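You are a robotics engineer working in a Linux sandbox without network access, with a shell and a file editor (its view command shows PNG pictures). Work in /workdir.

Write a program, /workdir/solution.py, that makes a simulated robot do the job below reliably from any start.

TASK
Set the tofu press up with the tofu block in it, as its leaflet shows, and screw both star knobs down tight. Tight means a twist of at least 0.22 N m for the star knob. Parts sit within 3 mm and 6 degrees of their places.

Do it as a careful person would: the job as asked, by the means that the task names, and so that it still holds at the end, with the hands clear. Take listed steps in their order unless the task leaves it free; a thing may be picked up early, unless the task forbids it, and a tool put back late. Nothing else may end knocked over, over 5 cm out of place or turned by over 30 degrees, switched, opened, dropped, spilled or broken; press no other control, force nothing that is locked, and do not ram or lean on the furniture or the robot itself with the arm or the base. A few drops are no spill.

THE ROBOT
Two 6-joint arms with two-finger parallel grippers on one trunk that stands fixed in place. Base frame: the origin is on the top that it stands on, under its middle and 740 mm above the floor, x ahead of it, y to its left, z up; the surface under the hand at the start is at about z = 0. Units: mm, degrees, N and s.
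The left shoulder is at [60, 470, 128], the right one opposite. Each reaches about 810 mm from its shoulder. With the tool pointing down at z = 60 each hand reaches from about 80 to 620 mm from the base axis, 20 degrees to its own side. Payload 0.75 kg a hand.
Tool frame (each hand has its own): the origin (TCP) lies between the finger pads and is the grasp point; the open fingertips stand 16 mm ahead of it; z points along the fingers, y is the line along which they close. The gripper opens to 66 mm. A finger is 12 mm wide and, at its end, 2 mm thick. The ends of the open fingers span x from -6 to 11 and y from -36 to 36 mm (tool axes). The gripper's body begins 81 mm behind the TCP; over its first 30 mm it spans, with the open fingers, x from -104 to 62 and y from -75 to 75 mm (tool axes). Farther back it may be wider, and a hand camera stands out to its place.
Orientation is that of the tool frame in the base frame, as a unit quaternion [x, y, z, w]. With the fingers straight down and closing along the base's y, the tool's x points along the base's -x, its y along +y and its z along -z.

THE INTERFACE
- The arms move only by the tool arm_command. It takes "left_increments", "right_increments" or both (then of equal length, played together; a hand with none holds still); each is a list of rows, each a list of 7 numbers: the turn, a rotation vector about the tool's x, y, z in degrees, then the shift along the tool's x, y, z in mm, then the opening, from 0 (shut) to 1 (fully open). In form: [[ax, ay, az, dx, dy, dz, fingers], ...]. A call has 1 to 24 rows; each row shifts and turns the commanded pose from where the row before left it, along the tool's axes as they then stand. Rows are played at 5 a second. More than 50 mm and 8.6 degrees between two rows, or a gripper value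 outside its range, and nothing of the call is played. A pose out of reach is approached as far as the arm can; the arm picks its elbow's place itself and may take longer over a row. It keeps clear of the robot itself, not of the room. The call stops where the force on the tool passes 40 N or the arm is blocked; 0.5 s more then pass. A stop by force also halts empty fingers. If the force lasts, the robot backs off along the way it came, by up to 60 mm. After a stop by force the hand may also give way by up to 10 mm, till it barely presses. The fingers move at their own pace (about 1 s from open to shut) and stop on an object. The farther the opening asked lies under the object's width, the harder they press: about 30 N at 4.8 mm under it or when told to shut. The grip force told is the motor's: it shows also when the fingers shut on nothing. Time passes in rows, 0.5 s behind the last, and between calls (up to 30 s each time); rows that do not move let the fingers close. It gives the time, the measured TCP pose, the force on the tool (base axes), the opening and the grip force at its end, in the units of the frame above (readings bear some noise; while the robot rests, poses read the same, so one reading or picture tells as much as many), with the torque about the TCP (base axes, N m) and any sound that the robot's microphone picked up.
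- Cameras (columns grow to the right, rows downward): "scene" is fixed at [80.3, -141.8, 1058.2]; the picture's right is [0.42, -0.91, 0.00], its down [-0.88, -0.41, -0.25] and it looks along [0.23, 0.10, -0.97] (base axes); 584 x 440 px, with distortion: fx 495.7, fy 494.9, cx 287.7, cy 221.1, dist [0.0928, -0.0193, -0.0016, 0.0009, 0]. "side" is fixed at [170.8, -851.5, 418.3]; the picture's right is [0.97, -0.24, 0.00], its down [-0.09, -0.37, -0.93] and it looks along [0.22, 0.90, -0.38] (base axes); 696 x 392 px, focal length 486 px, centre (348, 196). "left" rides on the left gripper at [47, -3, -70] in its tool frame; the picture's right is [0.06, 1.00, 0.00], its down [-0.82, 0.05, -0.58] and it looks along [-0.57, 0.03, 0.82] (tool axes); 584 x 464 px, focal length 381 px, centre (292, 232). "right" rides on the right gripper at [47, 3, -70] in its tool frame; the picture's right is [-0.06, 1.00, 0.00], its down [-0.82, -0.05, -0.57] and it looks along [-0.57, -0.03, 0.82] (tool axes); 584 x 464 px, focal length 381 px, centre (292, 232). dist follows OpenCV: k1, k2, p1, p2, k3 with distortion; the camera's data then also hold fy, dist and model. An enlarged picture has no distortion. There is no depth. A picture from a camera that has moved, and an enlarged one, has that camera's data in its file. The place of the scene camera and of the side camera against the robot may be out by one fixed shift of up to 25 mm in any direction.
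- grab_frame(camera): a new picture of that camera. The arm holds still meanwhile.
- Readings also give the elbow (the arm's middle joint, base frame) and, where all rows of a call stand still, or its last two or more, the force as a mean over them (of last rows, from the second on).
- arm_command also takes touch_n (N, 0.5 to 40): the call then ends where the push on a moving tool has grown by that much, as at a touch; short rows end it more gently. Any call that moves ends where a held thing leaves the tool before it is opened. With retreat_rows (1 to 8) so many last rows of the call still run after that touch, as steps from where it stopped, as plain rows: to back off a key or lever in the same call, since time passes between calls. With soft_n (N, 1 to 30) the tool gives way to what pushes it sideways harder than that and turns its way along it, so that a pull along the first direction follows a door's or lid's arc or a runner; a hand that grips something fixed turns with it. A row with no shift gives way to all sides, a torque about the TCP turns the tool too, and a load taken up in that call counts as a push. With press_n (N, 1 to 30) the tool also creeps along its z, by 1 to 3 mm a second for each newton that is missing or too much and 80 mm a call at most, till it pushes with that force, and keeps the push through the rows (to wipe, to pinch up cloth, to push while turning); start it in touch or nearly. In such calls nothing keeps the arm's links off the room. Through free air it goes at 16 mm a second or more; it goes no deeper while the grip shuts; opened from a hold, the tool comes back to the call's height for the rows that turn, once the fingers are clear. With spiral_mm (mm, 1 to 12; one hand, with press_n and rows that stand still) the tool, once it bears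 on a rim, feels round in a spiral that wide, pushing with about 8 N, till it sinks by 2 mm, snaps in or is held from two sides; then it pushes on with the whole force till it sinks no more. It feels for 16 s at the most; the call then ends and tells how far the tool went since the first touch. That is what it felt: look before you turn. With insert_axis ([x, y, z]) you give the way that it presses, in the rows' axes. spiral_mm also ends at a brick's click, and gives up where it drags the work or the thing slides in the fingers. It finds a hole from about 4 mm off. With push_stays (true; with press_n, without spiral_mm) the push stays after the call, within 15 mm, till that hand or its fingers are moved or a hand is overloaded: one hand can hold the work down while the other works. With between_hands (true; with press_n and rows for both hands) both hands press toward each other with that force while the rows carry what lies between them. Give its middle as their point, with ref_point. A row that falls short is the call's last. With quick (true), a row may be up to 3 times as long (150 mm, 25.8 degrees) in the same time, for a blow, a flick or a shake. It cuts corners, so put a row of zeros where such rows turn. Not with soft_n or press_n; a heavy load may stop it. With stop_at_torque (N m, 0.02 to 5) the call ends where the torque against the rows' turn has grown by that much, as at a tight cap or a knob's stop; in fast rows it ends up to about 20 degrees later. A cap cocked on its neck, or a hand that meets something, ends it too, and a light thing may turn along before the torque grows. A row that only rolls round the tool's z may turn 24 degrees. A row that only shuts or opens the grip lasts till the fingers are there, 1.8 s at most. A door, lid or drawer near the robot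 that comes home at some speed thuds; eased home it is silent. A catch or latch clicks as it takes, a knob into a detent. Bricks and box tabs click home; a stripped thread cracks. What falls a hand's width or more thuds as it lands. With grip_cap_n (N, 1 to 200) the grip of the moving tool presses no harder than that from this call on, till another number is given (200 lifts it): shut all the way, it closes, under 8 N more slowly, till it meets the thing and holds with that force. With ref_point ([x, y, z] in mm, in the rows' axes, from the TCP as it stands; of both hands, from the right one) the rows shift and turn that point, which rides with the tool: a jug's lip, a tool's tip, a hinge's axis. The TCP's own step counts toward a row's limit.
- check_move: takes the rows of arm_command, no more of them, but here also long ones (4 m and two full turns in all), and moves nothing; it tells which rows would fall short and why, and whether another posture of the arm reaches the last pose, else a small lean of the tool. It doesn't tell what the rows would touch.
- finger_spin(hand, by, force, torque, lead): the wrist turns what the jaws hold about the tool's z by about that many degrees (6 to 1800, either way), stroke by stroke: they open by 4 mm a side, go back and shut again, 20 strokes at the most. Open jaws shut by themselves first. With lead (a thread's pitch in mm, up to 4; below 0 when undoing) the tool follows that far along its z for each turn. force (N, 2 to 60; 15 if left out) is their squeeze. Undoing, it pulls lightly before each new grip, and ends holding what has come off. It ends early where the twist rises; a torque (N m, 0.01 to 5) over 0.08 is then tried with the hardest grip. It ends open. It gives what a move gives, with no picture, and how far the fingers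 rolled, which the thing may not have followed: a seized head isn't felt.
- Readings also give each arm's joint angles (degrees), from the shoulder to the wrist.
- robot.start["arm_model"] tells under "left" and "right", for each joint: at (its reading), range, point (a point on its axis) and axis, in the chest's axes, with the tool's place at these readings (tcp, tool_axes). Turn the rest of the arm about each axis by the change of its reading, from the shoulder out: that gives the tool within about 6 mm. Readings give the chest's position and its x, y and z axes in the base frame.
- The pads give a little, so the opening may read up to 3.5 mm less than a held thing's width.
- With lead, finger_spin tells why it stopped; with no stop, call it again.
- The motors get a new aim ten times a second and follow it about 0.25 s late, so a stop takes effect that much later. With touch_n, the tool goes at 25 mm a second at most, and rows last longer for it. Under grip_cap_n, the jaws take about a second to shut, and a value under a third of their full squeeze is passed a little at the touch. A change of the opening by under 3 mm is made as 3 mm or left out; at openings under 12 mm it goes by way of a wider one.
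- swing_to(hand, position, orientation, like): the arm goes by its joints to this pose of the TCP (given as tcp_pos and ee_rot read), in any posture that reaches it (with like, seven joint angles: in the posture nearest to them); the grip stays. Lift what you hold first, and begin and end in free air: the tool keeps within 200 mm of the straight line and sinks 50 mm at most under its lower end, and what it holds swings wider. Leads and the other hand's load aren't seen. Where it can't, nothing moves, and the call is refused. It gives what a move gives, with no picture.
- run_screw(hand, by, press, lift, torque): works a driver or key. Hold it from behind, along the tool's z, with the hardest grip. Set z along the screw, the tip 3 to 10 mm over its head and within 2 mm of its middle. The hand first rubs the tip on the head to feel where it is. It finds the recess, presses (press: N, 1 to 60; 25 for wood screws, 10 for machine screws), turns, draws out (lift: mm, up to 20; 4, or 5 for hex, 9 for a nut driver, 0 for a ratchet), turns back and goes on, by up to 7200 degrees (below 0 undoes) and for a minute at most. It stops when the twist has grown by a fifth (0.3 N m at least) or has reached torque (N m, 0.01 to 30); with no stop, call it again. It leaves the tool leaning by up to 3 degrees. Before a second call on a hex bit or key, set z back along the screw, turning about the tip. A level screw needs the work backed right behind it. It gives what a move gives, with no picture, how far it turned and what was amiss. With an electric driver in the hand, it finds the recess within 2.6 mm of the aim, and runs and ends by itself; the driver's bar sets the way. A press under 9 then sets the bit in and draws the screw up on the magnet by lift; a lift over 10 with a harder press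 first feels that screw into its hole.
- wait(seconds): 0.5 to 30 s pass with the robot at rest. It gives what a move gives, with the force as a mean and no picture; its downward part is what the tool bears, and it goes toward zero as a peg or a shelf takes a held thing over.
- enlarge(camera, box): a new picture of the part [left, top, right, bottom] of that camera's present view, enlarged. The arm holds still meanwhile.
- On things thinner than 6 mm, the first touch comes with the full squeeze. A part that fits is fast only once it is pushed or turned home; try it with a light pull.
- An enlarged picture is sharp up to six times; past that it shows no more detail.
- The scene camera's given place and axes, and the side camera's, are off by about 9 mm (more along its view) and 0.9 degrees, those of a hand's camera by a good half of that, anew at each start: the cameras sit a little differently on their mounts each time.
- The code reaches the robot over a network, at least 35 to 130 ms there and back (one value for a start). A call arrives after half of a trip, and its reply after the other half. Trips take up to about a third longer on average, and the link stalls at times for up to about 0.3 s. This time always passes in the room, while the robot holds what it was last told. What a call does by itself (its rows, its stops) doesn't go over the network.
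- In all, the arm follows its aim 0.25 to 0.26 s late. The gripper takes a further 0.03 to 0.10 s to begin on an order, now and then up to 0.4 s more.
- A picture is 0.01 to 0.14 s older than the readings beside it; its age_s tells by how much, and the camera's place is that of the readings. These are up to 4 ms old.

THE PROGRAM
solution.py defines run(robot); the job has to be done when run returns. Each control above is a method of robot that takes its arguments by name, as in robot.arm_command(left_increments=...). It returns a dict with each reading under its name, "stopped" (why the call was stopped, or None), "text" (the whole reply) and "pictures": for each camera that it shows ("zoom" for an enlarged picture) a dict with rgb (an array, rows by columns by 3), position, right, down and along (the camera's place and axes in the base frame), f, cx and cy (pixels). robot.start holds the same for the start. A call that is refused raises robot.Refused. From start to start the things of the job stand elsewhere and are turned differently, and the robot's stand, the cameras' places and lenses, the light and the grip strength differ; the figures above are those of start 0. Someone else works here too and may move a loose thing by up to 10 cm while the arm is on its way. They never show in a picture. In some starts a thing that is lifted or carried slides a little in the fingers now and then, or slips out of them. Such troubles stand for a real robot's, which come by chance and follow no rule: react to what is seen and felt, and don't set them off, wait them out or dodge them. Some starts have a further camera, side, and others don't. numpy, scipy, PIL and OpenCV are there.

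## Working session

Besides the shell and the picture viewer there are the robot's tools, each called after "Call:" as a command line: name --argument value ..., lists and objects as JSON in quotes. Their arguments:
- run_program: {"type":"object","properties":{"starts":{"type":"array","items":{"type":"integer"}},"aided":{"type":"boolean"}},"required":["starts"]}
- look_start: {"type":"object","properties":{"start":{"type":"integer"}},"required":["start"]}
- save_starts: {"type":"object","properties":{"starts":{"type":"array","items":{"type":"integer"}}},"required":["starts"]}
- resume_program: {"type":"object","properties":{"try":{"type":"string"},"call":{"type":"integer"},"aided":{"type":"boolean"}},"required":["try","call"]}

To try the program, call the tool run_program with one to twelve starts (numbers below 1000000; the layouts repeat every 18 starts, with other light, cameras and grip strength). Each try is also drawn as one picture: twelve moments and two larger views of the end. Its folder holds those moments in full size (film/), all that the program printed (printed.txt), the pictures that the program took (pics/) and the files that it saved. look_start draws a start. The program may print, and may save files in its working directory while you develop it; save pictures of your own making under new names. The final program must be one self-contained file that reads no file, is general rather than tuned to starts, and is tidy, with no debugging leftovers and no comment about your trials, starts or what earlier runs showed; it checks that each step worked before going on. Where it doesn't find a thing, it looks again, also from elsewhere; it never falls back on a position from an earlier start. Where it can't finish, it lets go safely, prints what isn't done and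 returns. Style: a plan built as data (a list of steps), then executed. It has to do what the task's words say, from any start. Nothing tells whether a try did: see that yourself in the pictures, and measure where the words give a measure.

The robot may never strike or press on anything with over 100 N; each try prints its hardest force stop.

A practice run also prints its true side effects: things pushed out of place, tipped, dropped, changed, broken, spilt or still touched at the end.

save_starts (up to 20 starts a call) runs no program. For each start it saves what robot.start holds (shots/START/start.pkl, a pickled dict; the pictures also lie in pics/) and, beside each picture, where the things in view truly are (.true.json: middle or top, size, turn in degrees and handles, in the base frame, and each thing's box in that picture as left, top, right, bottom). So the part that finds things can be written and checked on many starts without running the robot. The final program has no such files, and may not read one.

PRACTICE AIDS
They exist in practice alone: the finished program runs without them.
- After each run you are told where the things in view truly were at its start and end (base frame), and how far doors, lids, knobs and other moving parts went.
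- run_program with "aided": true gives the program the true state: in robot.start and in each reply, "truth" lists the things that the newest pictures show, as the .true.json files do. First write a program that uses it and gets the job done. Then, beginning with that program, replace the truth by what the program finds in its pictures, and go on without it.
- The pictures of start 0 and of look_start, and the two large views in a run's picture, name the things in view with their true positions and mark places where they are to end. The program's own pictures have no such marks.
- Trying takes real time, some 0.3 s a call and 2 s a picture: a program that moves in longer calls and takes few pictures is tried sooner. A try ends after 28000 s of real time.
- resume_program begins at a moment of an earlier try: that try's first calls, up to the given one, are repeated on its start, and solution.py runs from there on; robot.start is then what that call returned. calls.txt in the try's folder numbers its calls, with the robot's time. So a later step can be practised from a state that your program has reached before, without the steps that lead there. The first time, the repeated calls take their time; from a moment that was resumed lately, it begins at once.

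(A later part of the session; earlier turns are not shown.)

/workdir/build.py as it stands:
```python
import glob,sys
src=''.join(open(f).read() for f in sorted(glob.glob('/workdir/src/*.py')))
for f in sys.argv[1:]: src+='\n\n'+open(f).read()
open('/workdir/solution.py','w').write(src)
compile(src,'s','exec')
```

View /workdir/tmp/m.png

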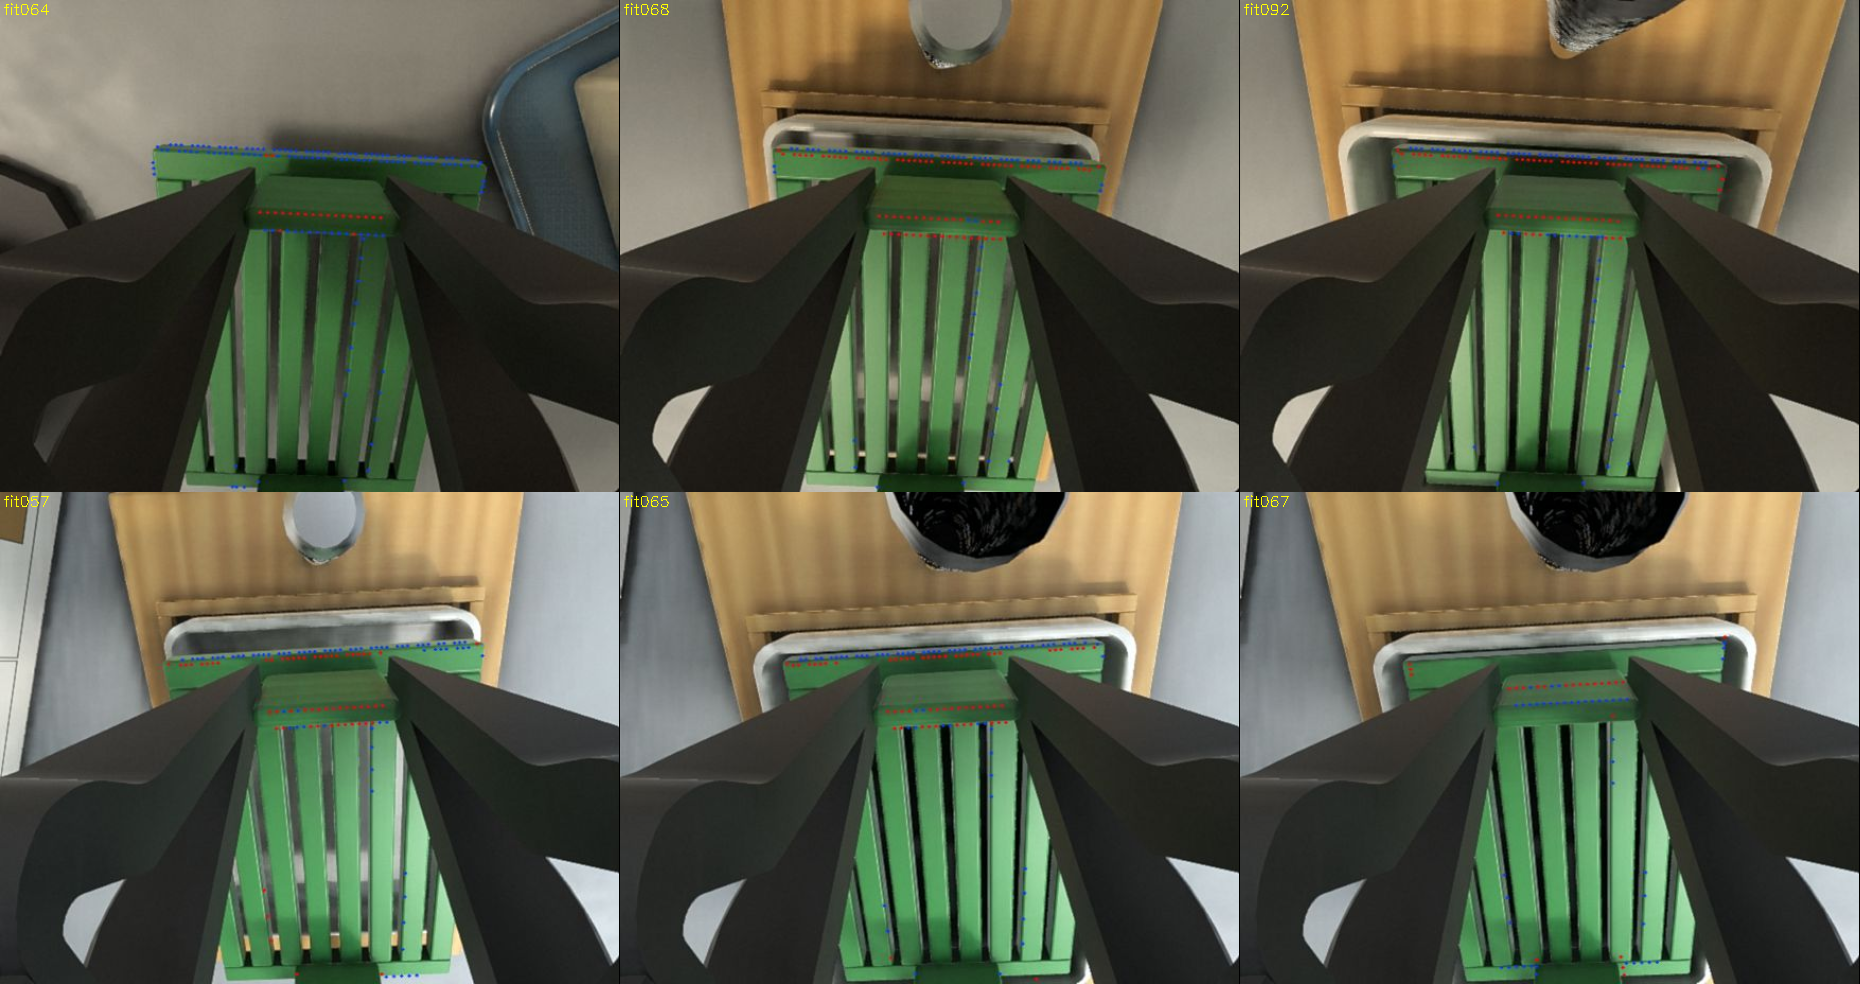

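```bash
cd /workdir && sed -n '/== 1 /,/== 2/p' runs/069_start87/fits.txt | grep -v "base ok\|scene [a-c,e-z]" | sed 's/  */ /g; s/rot.*TRUE/TRUE/' | cut -c1-150 | head -50; ./kt 069_start84 150 | sed -n '/== 10/,/== 11/p' | head -14; cat exp/run.py mk.py
```

```text
# == 1 put the drip pan into the frame call 60 cpu 9
fit027 left drip pan ok sh 0.81 n 360 sur 0.5 TRUE-est [-8. 8. -1.] tilt 0
# hold drip pan left 2.12 [38. 50.5 8.5] 180.0 lean 0 
fit028 left drip pan ok sh 0.89 n 254 sur 0.1 TRUE-est [-9. 9. -0.] tilt 0
# grip drip pan 2.0 200 [-36.92 49.73 26.33] [-1.3 1.4 2.9]
fit029 left drip pan ok sh 0.83 n 127 sur 6.7 TRUE-est [-8. 9. 1.] tilt 1
# load [-35.99 50.52 26.61] 5.3 2.0
# LOST drip pan [278.77 118.07 79.93] 0.0 stopped in row 14 (left hand): the held thing left the tool; the commanded pose is now the measured one None
# Setback: the drip pan slipped out of the fingers
fit032 scene draining grid ok sh 0.92 n 310 sur 0.0 TRUE-est [-5. 3. 0.] tilt 0
# candidate drip pan 0.58 [334. 84.27] 90
fit040 scene drip pan BAD sh 0.77 n 402 sur 63.2 TRUE-est [-4. 8. -1.] tilt 0
fit041 scene drip pan ok sh 0.77 n 403 sur 2.9 TRUE-est [-3. 9. -3.] tilt 0
fit042 left drip pan ok sh 0.83 n 347 sur 0.2 TRUE-est [-4. 8. -0.] tilt 0
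# hold drip pan left 2.44 [ 38. -50.5 8.5] 180.0 lean 0 
fit043 left drip pan ok sh 0.87 n 246 sur 1.5 TRUE-est [-4. 9. 0.] tilt 0
# grip drip pan 2.0 200 [-37.44 -49.89 22.98] [-1.6 2.9 -0.1]
fit044 left drip pan ok sh 0.70 n 114 sur 1.0 TRUE-est [-4. 8. -2.] tilt 3
# load [-37.1 -50.23 22.8 ] 2.9 2.0
# Setback: the right arm was stopped: stopped in row 1 (left hand): the held thing left the tool; the commanded pose is now the measured one
# LOST drip pan [372.73 120.79 66.87] 0.0 None None
# Setback: the drip pan slipped out of the fingers
fit047 scene draining grid ok sh 0.87 n 346 sur 0.0 TRUE-est [-5. 3. 0.] tilt 0
# candidate drip pan 0.62 [328. 84.25] 90
fit055 scene drip pan BAD sh 0.78 n 401 sur 43.6 TRUE-est [-4. 8. -1.] tilt 0
fit056 scene drip pan ok sh 0.79 n 402 sur 1.5 TRUE-est [-3. 8. -3.] tilt 0
fit057 left drip pan ok sh 0.87 n 350 sur 1.0 TRUE-est [-3. 6. 1.] tilt 0
# hold drip pan left 3.48 [ 38. -50.5 8.5] 180.0 lean 0 
fit058 left drip pan ok sh 0.88 n 205 sur 1.3 TRUE-est [-4. 8. 0.] tilt 0
# grip drip pan 2.0 200 [-37.78 -51.11 24.4 ] [ 1.1 -0.4 5.8]
fit059 left drip pan ok sh 0.73 n 115 sur 0.3 TRUE-est [-5. 9. -0.] tilt 2
# load [-37.67 -50.34 23.93] 1.8 2.0
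fit062 right drip pan ok sh 0.75 n 357 sur 0.3 TRUE-est [-4. 8. 1.] tilt 0
fit063 left drip pan ok sh 0.71 n 115 sur 0.4 TRUE-est [-4. 8. 0.] tilt 0
# load [-37.66 -50.49 24.03] 0.5 2.0
fit066 right drip pan ok sh 0.75 n 359 sur 0.3 TRUE-est [-4. 7. 0.] tilt 0
fit067 left drip pan ok sh 0.72 n 116 sur 0.2 TRUE-est [-4. 8. -0.] tilt 0
# load [-37.65 -50.45 23.79] 0.2 2.0
fit070 right drip pan ok sh 0.76 n 358 sur 0.7 TRUE-est [-3. 8. 1.] tilt 0
fit071 left drip pan ok sh 0.72 n 116 sur 0.8 TRUE-est [-4. 9. 0.] tilt 0
# load [-37.69 -50.5 24.27] 0.1 2.0
# NOTE hover 7 [-0.06 -0.19 0.11 0.38 -0.23 -1.8 ] [-0.3 1.1 1.5]
fit074 right drip pan ok sh 0.70 n 357 sur 1.7 TRUE-est [-4. 8. 1.] tilt 0
fit075 left drip pan ok sh 0.72 n 116 sur 2.7 TRUE-est [-4. 8. 1.] tilt 0
# load [-37.7 -50.08 24.75] 0.5 2.0
# NOTE seen [-0.56 -0.01 -0.23 0.35 0.16 -1.95]
fit077 right drip pan ok sh 0.67 n 379 sur 1.9 TRUE-est [-5. 9. -0.] tilt 0
fit079 left drip pan ok sh 0.76 n 356 sur 8.3 TRUE-est [-5. 7. -0.] tilt 0
# CONFIRM drip pan 2 [ 0.53 -0.91 0.33 0.62] [-0.05 -0.02]
# == 2 put the draining grid into the pan call 205 cpu 23
# == 10 run the first knob down to its sleeve call 685 cpu 49
# stroke right 72.0 lean 18.00
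after [-2.47 0.83 -0.06] [-4.9 -7.1 0.5]  T71 F -0.08  o-0.6 z126.7 [373.94 -25.6] -0.9 boa74 kno127 kno0 open [-1.57 0.51 -0.09] [-1. -0.7 0.3]
after [-2.75 2.45 -0.35] [-7.1 -8.6 -2.4]  T72 F 0.07  o1.2 z126.3 [374.83 -26.35] -1.4 boa74 kno127 kno0 open [-2.25 2.24 -0.18] [-2. -3.4 -0.8]
after [-1.11 -0.4 -0.15] [-3.6 -3.6 0.2]  T72 F -0.06  o-0.6 z126.3 [375.15 -26.57] -1.4 boa74 kno127 kno0 open [-0.43 -0.6 1.14] [-3.3 -3.7 -1.1]
after [-1.14 -0.61 -0.4] [-2.4 -5. -0.4]  T71 F -0.08  o0.5 z126.0 [375.21 -26.83] -1.8 boa74 kno126 kno0 open [-2.94 1.39 -0.3] [-2.5 -1.9 -0.2]
after [-1.27 1.27 -0.37] [-6.2 -7.7 -1.7]  T72 F -0.03  o-0.7 z125.9 [375.67 -27.85] -2.3 boa74 kno126 kno0 open [0.44 1.74 -0.41] [-3.5 -6. -1.9]
after [-2.23 1.93 -0.28] [-4.1 -5.1 0.]  T71 F -0.11  o0.6 z125.6 [375.9 -28.07] -2.4 boa74 kno126 kno0 open [-1.74 2.23 3.92] [-4.6 -6.6 -2.4]
after [-1.41 1.92 -0.29] [-5.6 -8.4 -0.9]  T72 F 0.03  o0.6 z125.5 [375.96 -28.13] -2.4 boa74 kno126 kno0 open [-1.71 2.22 -0.59] [-1.5 -2.1 0.3]
after [-2.19 0.98 -0.38] [-4.6 -6. -0.2]  T72 F -0.09  o0.0 z125.2 [376.08 -28.31] -2.5 boa74 kno125 kno0 open [-0.99 0.47 0.19] [-3.9 -4.8 -2.]
after [-1.78 1.68 -0.37] [-7.5 -10.1 -0.7]  T71 F -0.1  o-0.9 z125.0 [376.13 -28.56] -2.7 boa74 kno125 kno0 open [-2.17 3.57 -1.28] [-4.6 -6.4 -0.9]
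after [-1.94 2.01 -0.32] [-7.4 -8.9 -1.7]  T72 F -0.04  o-0.2 z124.8 [376.07 -29.] -2.9 boa74 kno125 kno0 open [-2.42 4.48 -0.35] [1.1 0.9 1.4]
after [-1.1 0.98 -0.69] [-4.6 -6.8 -0.5]  T72 F 0.0  o-0.4 z124.5 [376.45 -29.22] -2.9 boa74 kno125 kno0 open [-0.3 0.57 -0.53] [-3.6 -5.9 -1.6]
after [-2.45 2.62 -0.42] [-5.4 -6.7 -0.3]  T71 F -0.15  o-0.7 z124.2 [376.32 -29.4] -2.9 boa74 kno124 kno0 open [-1.15 2.7 3.16] [-5.3 -6.8 -1.6]
import json,traceback,base64,zlib,os
NAMES={'base':'press base','leaflet':'tofu press leaflet'}
RESUME=None
MOVES=open("moves.txt","w")
def rel(r):
    if not r: return ''
    t=r['truth'];t=t['things'] if isinstance(t,dict) else t
    return ' '.join(x['name'].split()[-1][:3]+'%d,%d,%d'%tuple(x['centre'])+('/%d'%x['yaw'] if x['name']=='press base' else '') for x in t if x['name'] in('press base','drip pan','draining grid','tofu block','pressing board'))
class Counted:
    def __init__(s,robot,n=0): s.robot=robot;s.n=n;s.start=robot.start;s.Refused=robot.Refused;s.last=None
    def __getattr__(s,k):
        f=getattr(s.robot,k)
        def g(**a):
            s.n+=1;r=f(**a)
            if 'truth' in r and r['truth']: s.last=r
            if k=='arm_command':
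                h='left' if 'left_increments' in a else 'right';rows=np.array(a[h+'_increments']);R=Rotation.from_quat(r[h+'_ee_rot']).as_matrix()
                MOVES.write(f"{s.n} f{NFIT[0]} {h[0]} rows {len(rows)} d {(R@rows[:,3:6].sum(0)).round(1)} r {rows[:,:3].sum(0).round(1)} {[o for o in a if 'incr' not in o]} -> {np.array(r[h+'_tcp_pos'])} F {np.array(r[h+'_contact_force'])} gap {r[h+'_finger_gap']} j {np.array(r[h+'_joint angles']).round()} {r['stopped'] or ''} {r.get('sound') or ''} | {rel(s.last)}\n");MOVES.flush()
            return r
        return g
def snapshot(g):
    nodes=[g.scene]+g.inventory+[n for a in g.arms for n in(a.camera,a.fingers)]
    start={k:v for k,v in g.robot.start.items() if k not in('pictures','truth')}
    start['pictures']={c:{k:v for k,v in p.items() if k!='rgb'} for c,p in g.robot.start['pictures'].items()}
    return dict(stand=g.stand,n=g.robot.n,start=start,cov=g.belief.cov,locals=[n.local for n in nodes],child=[p.parent is g.base for p in g.inventory],found=[p.found for p in g.inventory],
        arms=[(a.offset,a.slack,a.read,a.gap,a.opening) for a in g.arms],seated={k:g.inventory.index(p) for k,p in g.seated.items()})
def restore(robot,d):
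    r=Counted(robot,d['n']);r.start=d['start'];g=Job(r)
    nodes=[g.scene]+g.inventory+[n for a in g.arms for n in(a.camera,a.fingers)]
    for n,l in zip(nodes,d['locals']): n.local=l
    for p,c,f in zip(g.inventory,d['child'],d['found']): p.parent=g.base if c else None;p.found=f
    for a,v in zip(g.arms,d['arms']): a.offset,a.slack,a.read,a.gap,a.opening=v;a.correct(0,0)
    g.belief.cov=d['cov'];g.seated={k:g.inventory[i] for k,i in d['seated'].items()}
    g.stand=d.get('stand',g.base.pose)
    g.call('wait',seconds=0.5)
    return g
def run(robot):
    first=0
    if RESUME: first,d=pickle.loads(zlib.decompress(base64.b64decode(RESUME)));g=restore(robot,d);first+='v2' not in d
    else: g=Job(Counted(robot))
    try:
        for i,step in list(enumerate(PLAN))[first:]:
            pickle.dump((i,dict(snapshot(g),v2=1)),open(f'state{i}.pkl','wb'))
            g.note('==',i,step.words,'call',g.robot.n,'cpu',round(time.process_time()))
            if g.carry_out(step): g.note('GAVE UP');g.give_up();break
            if i==0: g.note('PARTS',[(p.name.split()[-1],p.pose[:2,3].round().tolist()) for p in g.parts])
        else: g.note('DONE')
    except Exception: traceback.print_exc(file=sys.stdout,limit=-3)
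    g.robot.grab_frame(camera='scene');json.dump(g.robot.last and g.robot.last['truth'],open('end.json','w'));print(' '*2500)
"""mk.py [run_dir step] [extra files]: builds the dev program, resuming from a saved state if given."""
import sys,subprocess,base64,zlib,pickle
a=sys.argv[1:];extra=[x for x in a if x.endswith('.py')];a=[x for x in a if x not in extra]
subprocess.run(['python3','build.py','exp/dev.py','exp/run.py']+extra,check=True)
if a:
    raw=open(f'runs/{a[0]}/state{a[1]}.pkl','rb').read()
    s=open('solution.py').read().replace('RESUME=None','RESUME=%r'%base64.b64encode(zlib.compress(raw)).decode());open('solution.py','w').write(s)
    print('resume try',a[0],'call',pickle.loads(raw)[1]['n'])
```

```bash
cd /workdir && ./kt 069_start84 170 | grep -B3 -A3 "missed"; ./kt 069_start89 150 | sed -n '/== 13/,/== 14/p' | cut -c1-120 | head -30
```

```text
after [-1.01 0.78 -0.68] [-6.1 -6.9 -0.5]  T72 F -0.01  o-0.2 z123.0 [376.51 -29.3] -3.1 boa74 kno123 kno0 open [0.2 0.17 -0.51] [-4.1 -4. -1.8]
after [-1.97 2.06 -0.31] [-7.7 -7.8 0.]  T72 F -0.08  o0.7 z122.8 [376.45 -29.28] -3.1 boa74 kno123 kno0 open [-0.57 2.85 2.27] [-2. -2. 0.2]
gap 32.8 [6.8 7. 0.]
# Setback: the fingers missed the star knob
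# stroke right 72.0 lean 18.00
after [-0.96 -0.89 -0.57] [-6.1 -7.7 -0.2]  T72 F -0.0  o-0.6 z122.4 [376.13 -29.16] -3.2 boa74 kno123 kno0 open [-2.16 1.51 0.94] [-3.9 -6.5 -2.3]
after [-1.58 1.7 -0.49] [-8.2 -10.1 -0.1]  T72 F 0.07  o0.2 z122.2 [376.57 -30.22] -3.7 boa74 kno122 kno0 open [-0.28 1.88 -1.71] [-1.8 -2.8 0.2]
# == 13 screw the first knob tight call 879 cpu 68
press [-0.16 -0.34] [0.08 0.03 1.14] [-0.3 1.2 1.] [-0.57 -0.48] boa74 kno121 kno121
press [-0.15 -0.37] [-0.1 0.08 0.84] [-0.6 0.2 1.5] [-0.68 -0.4] boa74 kno121 kno121
press [-0.11 -0.12] [-0.16 0.42 -0.24] [-0.1 0. 2.5] [-0.76 -0.35] boa73 kno121 kno121
press [-0.1 0.92] [-0.14 0.93 -1.04] [-0.3 -0.3 2.5] [-0.84 -0.29] boa72 kno121 kno121
press [-0.11 2.47] [-0.19 0.92 -2.12] [-0.3 0. 3.] [-0.9 -0.27] boa71 kno121 kno121
press [-0.11 3.2] [-0.18 1. -2.62] [0.3 0.1 3.4] [-0.91 -0.26] boa70 kno121 kno121
# Setback: the board catches on a rod
press [0.08 -0.52] [-0.89 0.56 3.81] [-0.1 0. 1.8] [0.43 1.33] boa74 kno121 kno121
press [0.14 -0.52] [-0.93 0.55 2.23] [-0.7 0.1 1.5] [0.39 1.45] boa74 kno121 kno121
press [0.14 -0.51] [-0.73 0.65 0.95] [0.4 0.8 1.7] [0.34 1.52] boa74 kno121 kno121
press [0.52 -0.03] [-0.42 0.46 -0.72] [0.7 1.9 2.] [0.3 1.62] boa73 kno121 kno121
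press [1.84 1.31] [-0.59 0.3 -2.29] [0. 1.4 1.7] [0.23 1.61] boa72 kno121 kno121
press [2.16 1.7] [-0.57 0.21 -2.69] [0.7 0.6 2.5] [0.18 1.62] boa72 kno121 kno121
press [3.02 2.35] [-0.39 0.18 -3.57] [-1. 1.2 3.3] [0.21 1.62] boa71 kno121 kno121
# stroke left 144.0 lean -0.0
after [0.57 -2.82 -0.71] [0.4 -1.1 8.8]  T144 F -0.07  o1.6 z121.3 [251.17 64.74] 77.5 boa69 kno121 kno121 open [0.77 -2
after [0.12 -1.09 -0.65] [-0.9 2.3 1.3]  T143 F -0.08  o1.6 z120.8 [251.17 64.76] 77.7 boa68 kno120 kno121 open [1.04 -0
after [0.52 -1.27 -0.3] [0.5 1. 2.4] stopped in row 20 (left hand): the torque grew by the amount asked; the commanded p
(35.6 -0.34)(35.6 -0.62)tight True 119.22 boa74 kno120 kno121
# == 14 screw the second knob tight call 1103 cpu 80
```

```bash
cd /workdir && cat src/e_belief.py
```

```text
# ---------------------------------------------------------------- what is known, and how surely

class Belief:
    """One Kalman filter over the errors of the arms, the cameras and the parts, six numbers to a block."""

    SIZE = 6 * 21

    def __init__(self):
        self.cov, self.correctors = np.zeros((self.SIZE, self.SIZE)), []

    def claim(self, correct, cov):
        block = slice(6 * len(self.correctors), 6 * len(self.correctors) + 6)
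        self.correctors.append(correct)
        self.cov[block, block] = cov
        return block

    def loosen(self, block, cov, keep=1.0):
        self.cov[block] *= keep
        self.cov[:, block] *= keep
        self.cov[block, block] += cov

    def update(self, jacobian, fit):
        gain = self.cov @ jacobian.T @ np.linalg.inv(fit.prior)
        change = gain @ step_between(fit.expected, fit.pose)
        self.cov += np.diag((0.04 * change) ** 2) - gain @ (fit.prior - fit.cov) @ gain.T
        self.cov = (self.cov + self.cov.T) / 2
        for correct, step in zip(self.correctors, change.reshape(-1, 6)):
            correct(step)


class Node:
    """A part or a camera whose pose is estimated. It rides on its parent, where it has one."""

    def __init__(self, belief, local, cov, parent=None, shape=None):
        self.belief, self.local, self.parent, self.shape = belief, local, parent, shape
        self.block = belief.claim(self.correct, cov)

    @property
    def pose(self):
        return self.local if self.parent is None else self.parent.pose @ self.local

    def correct(self, step):
        self.local = moved(self.local, step)

    def parent_axes(self):
        return np.eye(6) if self.parent is None else np.kron(np.eye(2), self.parent.pose[:3, :3])

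    def jacobian(self, at):
        """How the errors turn this node and shift the point of it that lies at the given place."""
        out = np.zeros((6, Belief.SIZE)) if self.parent is None else self.parent.jacobian(at)
        out[:, self.block] += lever(at - self.pose[:3, 3]) @ self.parent_axes()
        return out

    def put(self, pose, cov, parent=None):
        """Forgets what was known and starts from this pose; cov is given in world axes."""
        self.parent = parent
        self.local = pose if parent is None else inverse(parent.pose) @ pose
        self.belief.loosen(self.block, self.parent_axes().T @ cov @ self.parent_axes(), keep=0)

    def loosen(self, cov):
        self.belief.loosen(self.block, self.parent_axes().T @ cov @ self.parent_axes())

    def fit(self, views, others=(), near=None):
        """Matches the shape to views that one camera took from one place."""
        eye, pose = views[0].eye, self.pose
        jacobian = self.jacobian(pose[:3, 3]) - eye.jacobian(pose[:3, 3])
        seen = np.vstack([Outline(view, self, others, 20).points for view in views])
        middle = seen.mean(0) if len(seen) else pose[:3, 3]
        sight = middle - eye.pose[:3, 3]
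        noise = spread(0.12, 0.12, 0.08, 0.08)
        noise[3:, 3:] += np.outer(sight, sight) * 0.003 ** 2
        carry = lever(pose[:3, 3] - middle)
        prior = jacobian @ self.belief.cov @ jacobian.T + carry @ noise @ carry.T
        fit = Fit(self.shape, pose, prior, views, others, near=near)
        fit.accept = lambda: self.belief.update(jacobian, fit)
        return fit


class Part(Node):
    """One of the things of the job; found says whether its pose is known at all, fallen that it may lie anyhow."""

    def __init__(self, belief, kind):
        super().__init__(belief, np.eye(4), np.zeros((6, 6)), shape=kind.shape)
        self.kind, self.name, self.found, self.fallen = kind, kind.name, False, False

    def outline_points(self):
        return apply(self.pose, self.shape.cloud)


class Posture:
    """Where an arm's joints lie when its tool has a given pose."""

    UPPER, FORE, HAND = 305.8, 300.0, 200.0

    def __init__(self, shoulder, tool):
        self.shoulder, self.tool = shoulder, tool
        along = tool[:3, 2]
        self.wrist = tool[:3, 3] - self.HAND * along
        line = self.wrist - shoulder
        self.span, self.bearing = norm(line), float(np.arctan2(line[1], line[0]))
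        sideways = heading(self.bearing + np.pi / 2)
        part = (self.UPPER ** 2 - self.FORE ** 2 + self.span ** 2) / (2 * self.span)
        rise = np.sqrt(max(self.UPPER ** 2 - part ** 2, 0))
        self.elbow = shoulder + (part * line + rise * np.cross(line, sideways)) / self.span
        fore = unit(self.wrist - self.elbow)
        hinge = unit(np.cross(fore, along))
        hinge = hinge if hinge @ sideways >= 0 else -hinge
        self.twist = float(np.arctan2(np.cross(sideways, hinge) @ fore, sideways @ hinge))
        self.pitch = float(np.arctan2(np.cross(fore, along) @ hinge, fore @ along))
        self.roll = float(np.arctan2(np.cross(hinge, tool[:3, 1]) @ along, hinge @ tool[:3, 1]))
        self.axes = np.array([Z, sideways, sideways, fore, hinge, along])
        self.points = np.array([shoulder, shoulder, self.elbow, self.wrist, self.wrist, self.wrist])

    def bent(self, angles):
        """The tool's pose with each joint turned by so much more."""
        pose = self.tool
        for vector, point in zip((self.axes * angles[:, None])[::-1], self.points[::-1]):
            pose = turned_about(pose, vector, point)
        return pose

    def jacobian(self, at):
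        return np.vstack([self.axes.T, np.cross(self.axes, at - self.points).T])

    def strain(self):
        """Under 1 where the joints have room to spare; grows toward their limits."""
        outward = (self.wrist - self.shoulder) @ heading(self.bearing)
        return max((self.span - 520) / 76, (260 - self.span) / 90, (170 - outward) / 90, abs(self.roll) / (165 * DEG),
                   abs(self.twist) / (80 * DEG), abs(self.pitch - 69 * DEG) / (52 * DEG), abs(self.bearing) / (135 * DEG))

    def links(self):
        """Points along the upper arm and the forearm."""
        along = np.linspace(0, 1, 7)[:, None]
        return np.vstack([self.shoulder + along * (self.elbow - self.shoulder), self.elbow + along * (self.wrist - self.elbow)])


class Arm:
    """An arm whose joints truly stand off their readings, by a fixed offset and a slack that changes as it moves."""

    OFFSET = np.diag(np.square([1.3, 1.0, 2.5, 2.5, 2.5, 2.5]) * DEG ** 2)
    SLACK = np.diag(np.square([0.07, 0.07, 0.1, 0.15, 0.2, 0.15]) * DEG ** 2)

    def __init__(self, belief, name, start):
        self.belief, self.name = belief, name
        self.side = 1 if name == "left" else -1
        self.shoulder = np.array(start["chest position"], float) + start["arm_model"][name]["point"][1]
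        self.offset, self.slack, self.read = np.zeros(6), np.zeros(6), None
        self.offset_block = belief.claim(lambda step: self.correct(step, 0), self.OFFSET)
        self.slack_block = belief.claim(lambda step: self.correct(0, step), self.SLACK)
        self.take_in(start)
        mount = inverse(self.read) @ camera_pose(start["pictures"][name])
        self.camera = Node(belief, mount, spread(0.45, 0.45, 4.5, 4.5), self)
        picture = start["pictures"][name]
        self.optics = (float(picture["f"]), np.array([picture["cx"], picture["cy"]]), 2 * np.array([picture["cx"], picture["cy"]]))
        self.fingers = Node(belief, np.eye(4), spread(0.3, 0.3, 0.5, 0.5), self, finger_outline(FULL_GAP))
        self.opening, self.held, self.grip, self.held_gap = FULL_GAP, None, None, 0.0

    def correct(self, offset, slack):
        self.offset, self.slack = self.offset + offset, self.slack + slack
        self.pose = Posture(self.shoulder, self.read).bent(self.offset + self.slack)
        self.posture = Posture(self.shoulder, self.pose)

    def jacobian(self, at):
        out = np.zeros((6, Belief.SIZE))
        out[:, self.offset_block] = out[:, self.slack_block] = self.posture.jacobian(at)
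        return out

    def take_in(self, reply):
        read = frame(Rotation.from_quat(reply[self.name + "_ee_rot"]).as_matrix(), reply[self.name + "_tcp_pos"])
        step = np.zeros(6) if self.read is None else step_between(self.read, read)
        keep = np.exp(-norm(step[3:]) / 350 - norm(step[:3]) / (80 * DEG))
        self.belief.loosen(self.slack_block, (1 - keep ** 2) * self.SLACK, keep)
        self.read, self.gap = read, float(reply[self.name + "_finger_gap"])
        self.force = np.array(reply[self.name + "_contact_force"], float)
        self.twist = float(np.array(reply[self.name + "_ft_torque"]) @ read[:3, 2])
        self.correct(0, (keep - 1) * self.slack)

    def release(self):
        """Ends the hold, and gives the part that was held."""
        part, self.held = self.held, None
        part.put(part.pose, spread(0.7, 1.5, 1.5, 1.0))
        part.shape = part.kind.shape
        return part

    def reading_for(self, pose):
        """What the tool reads when it truly has this pose."""
        return Posture(self.shoulder, pose).bent(-self.offset - self.slack)
```

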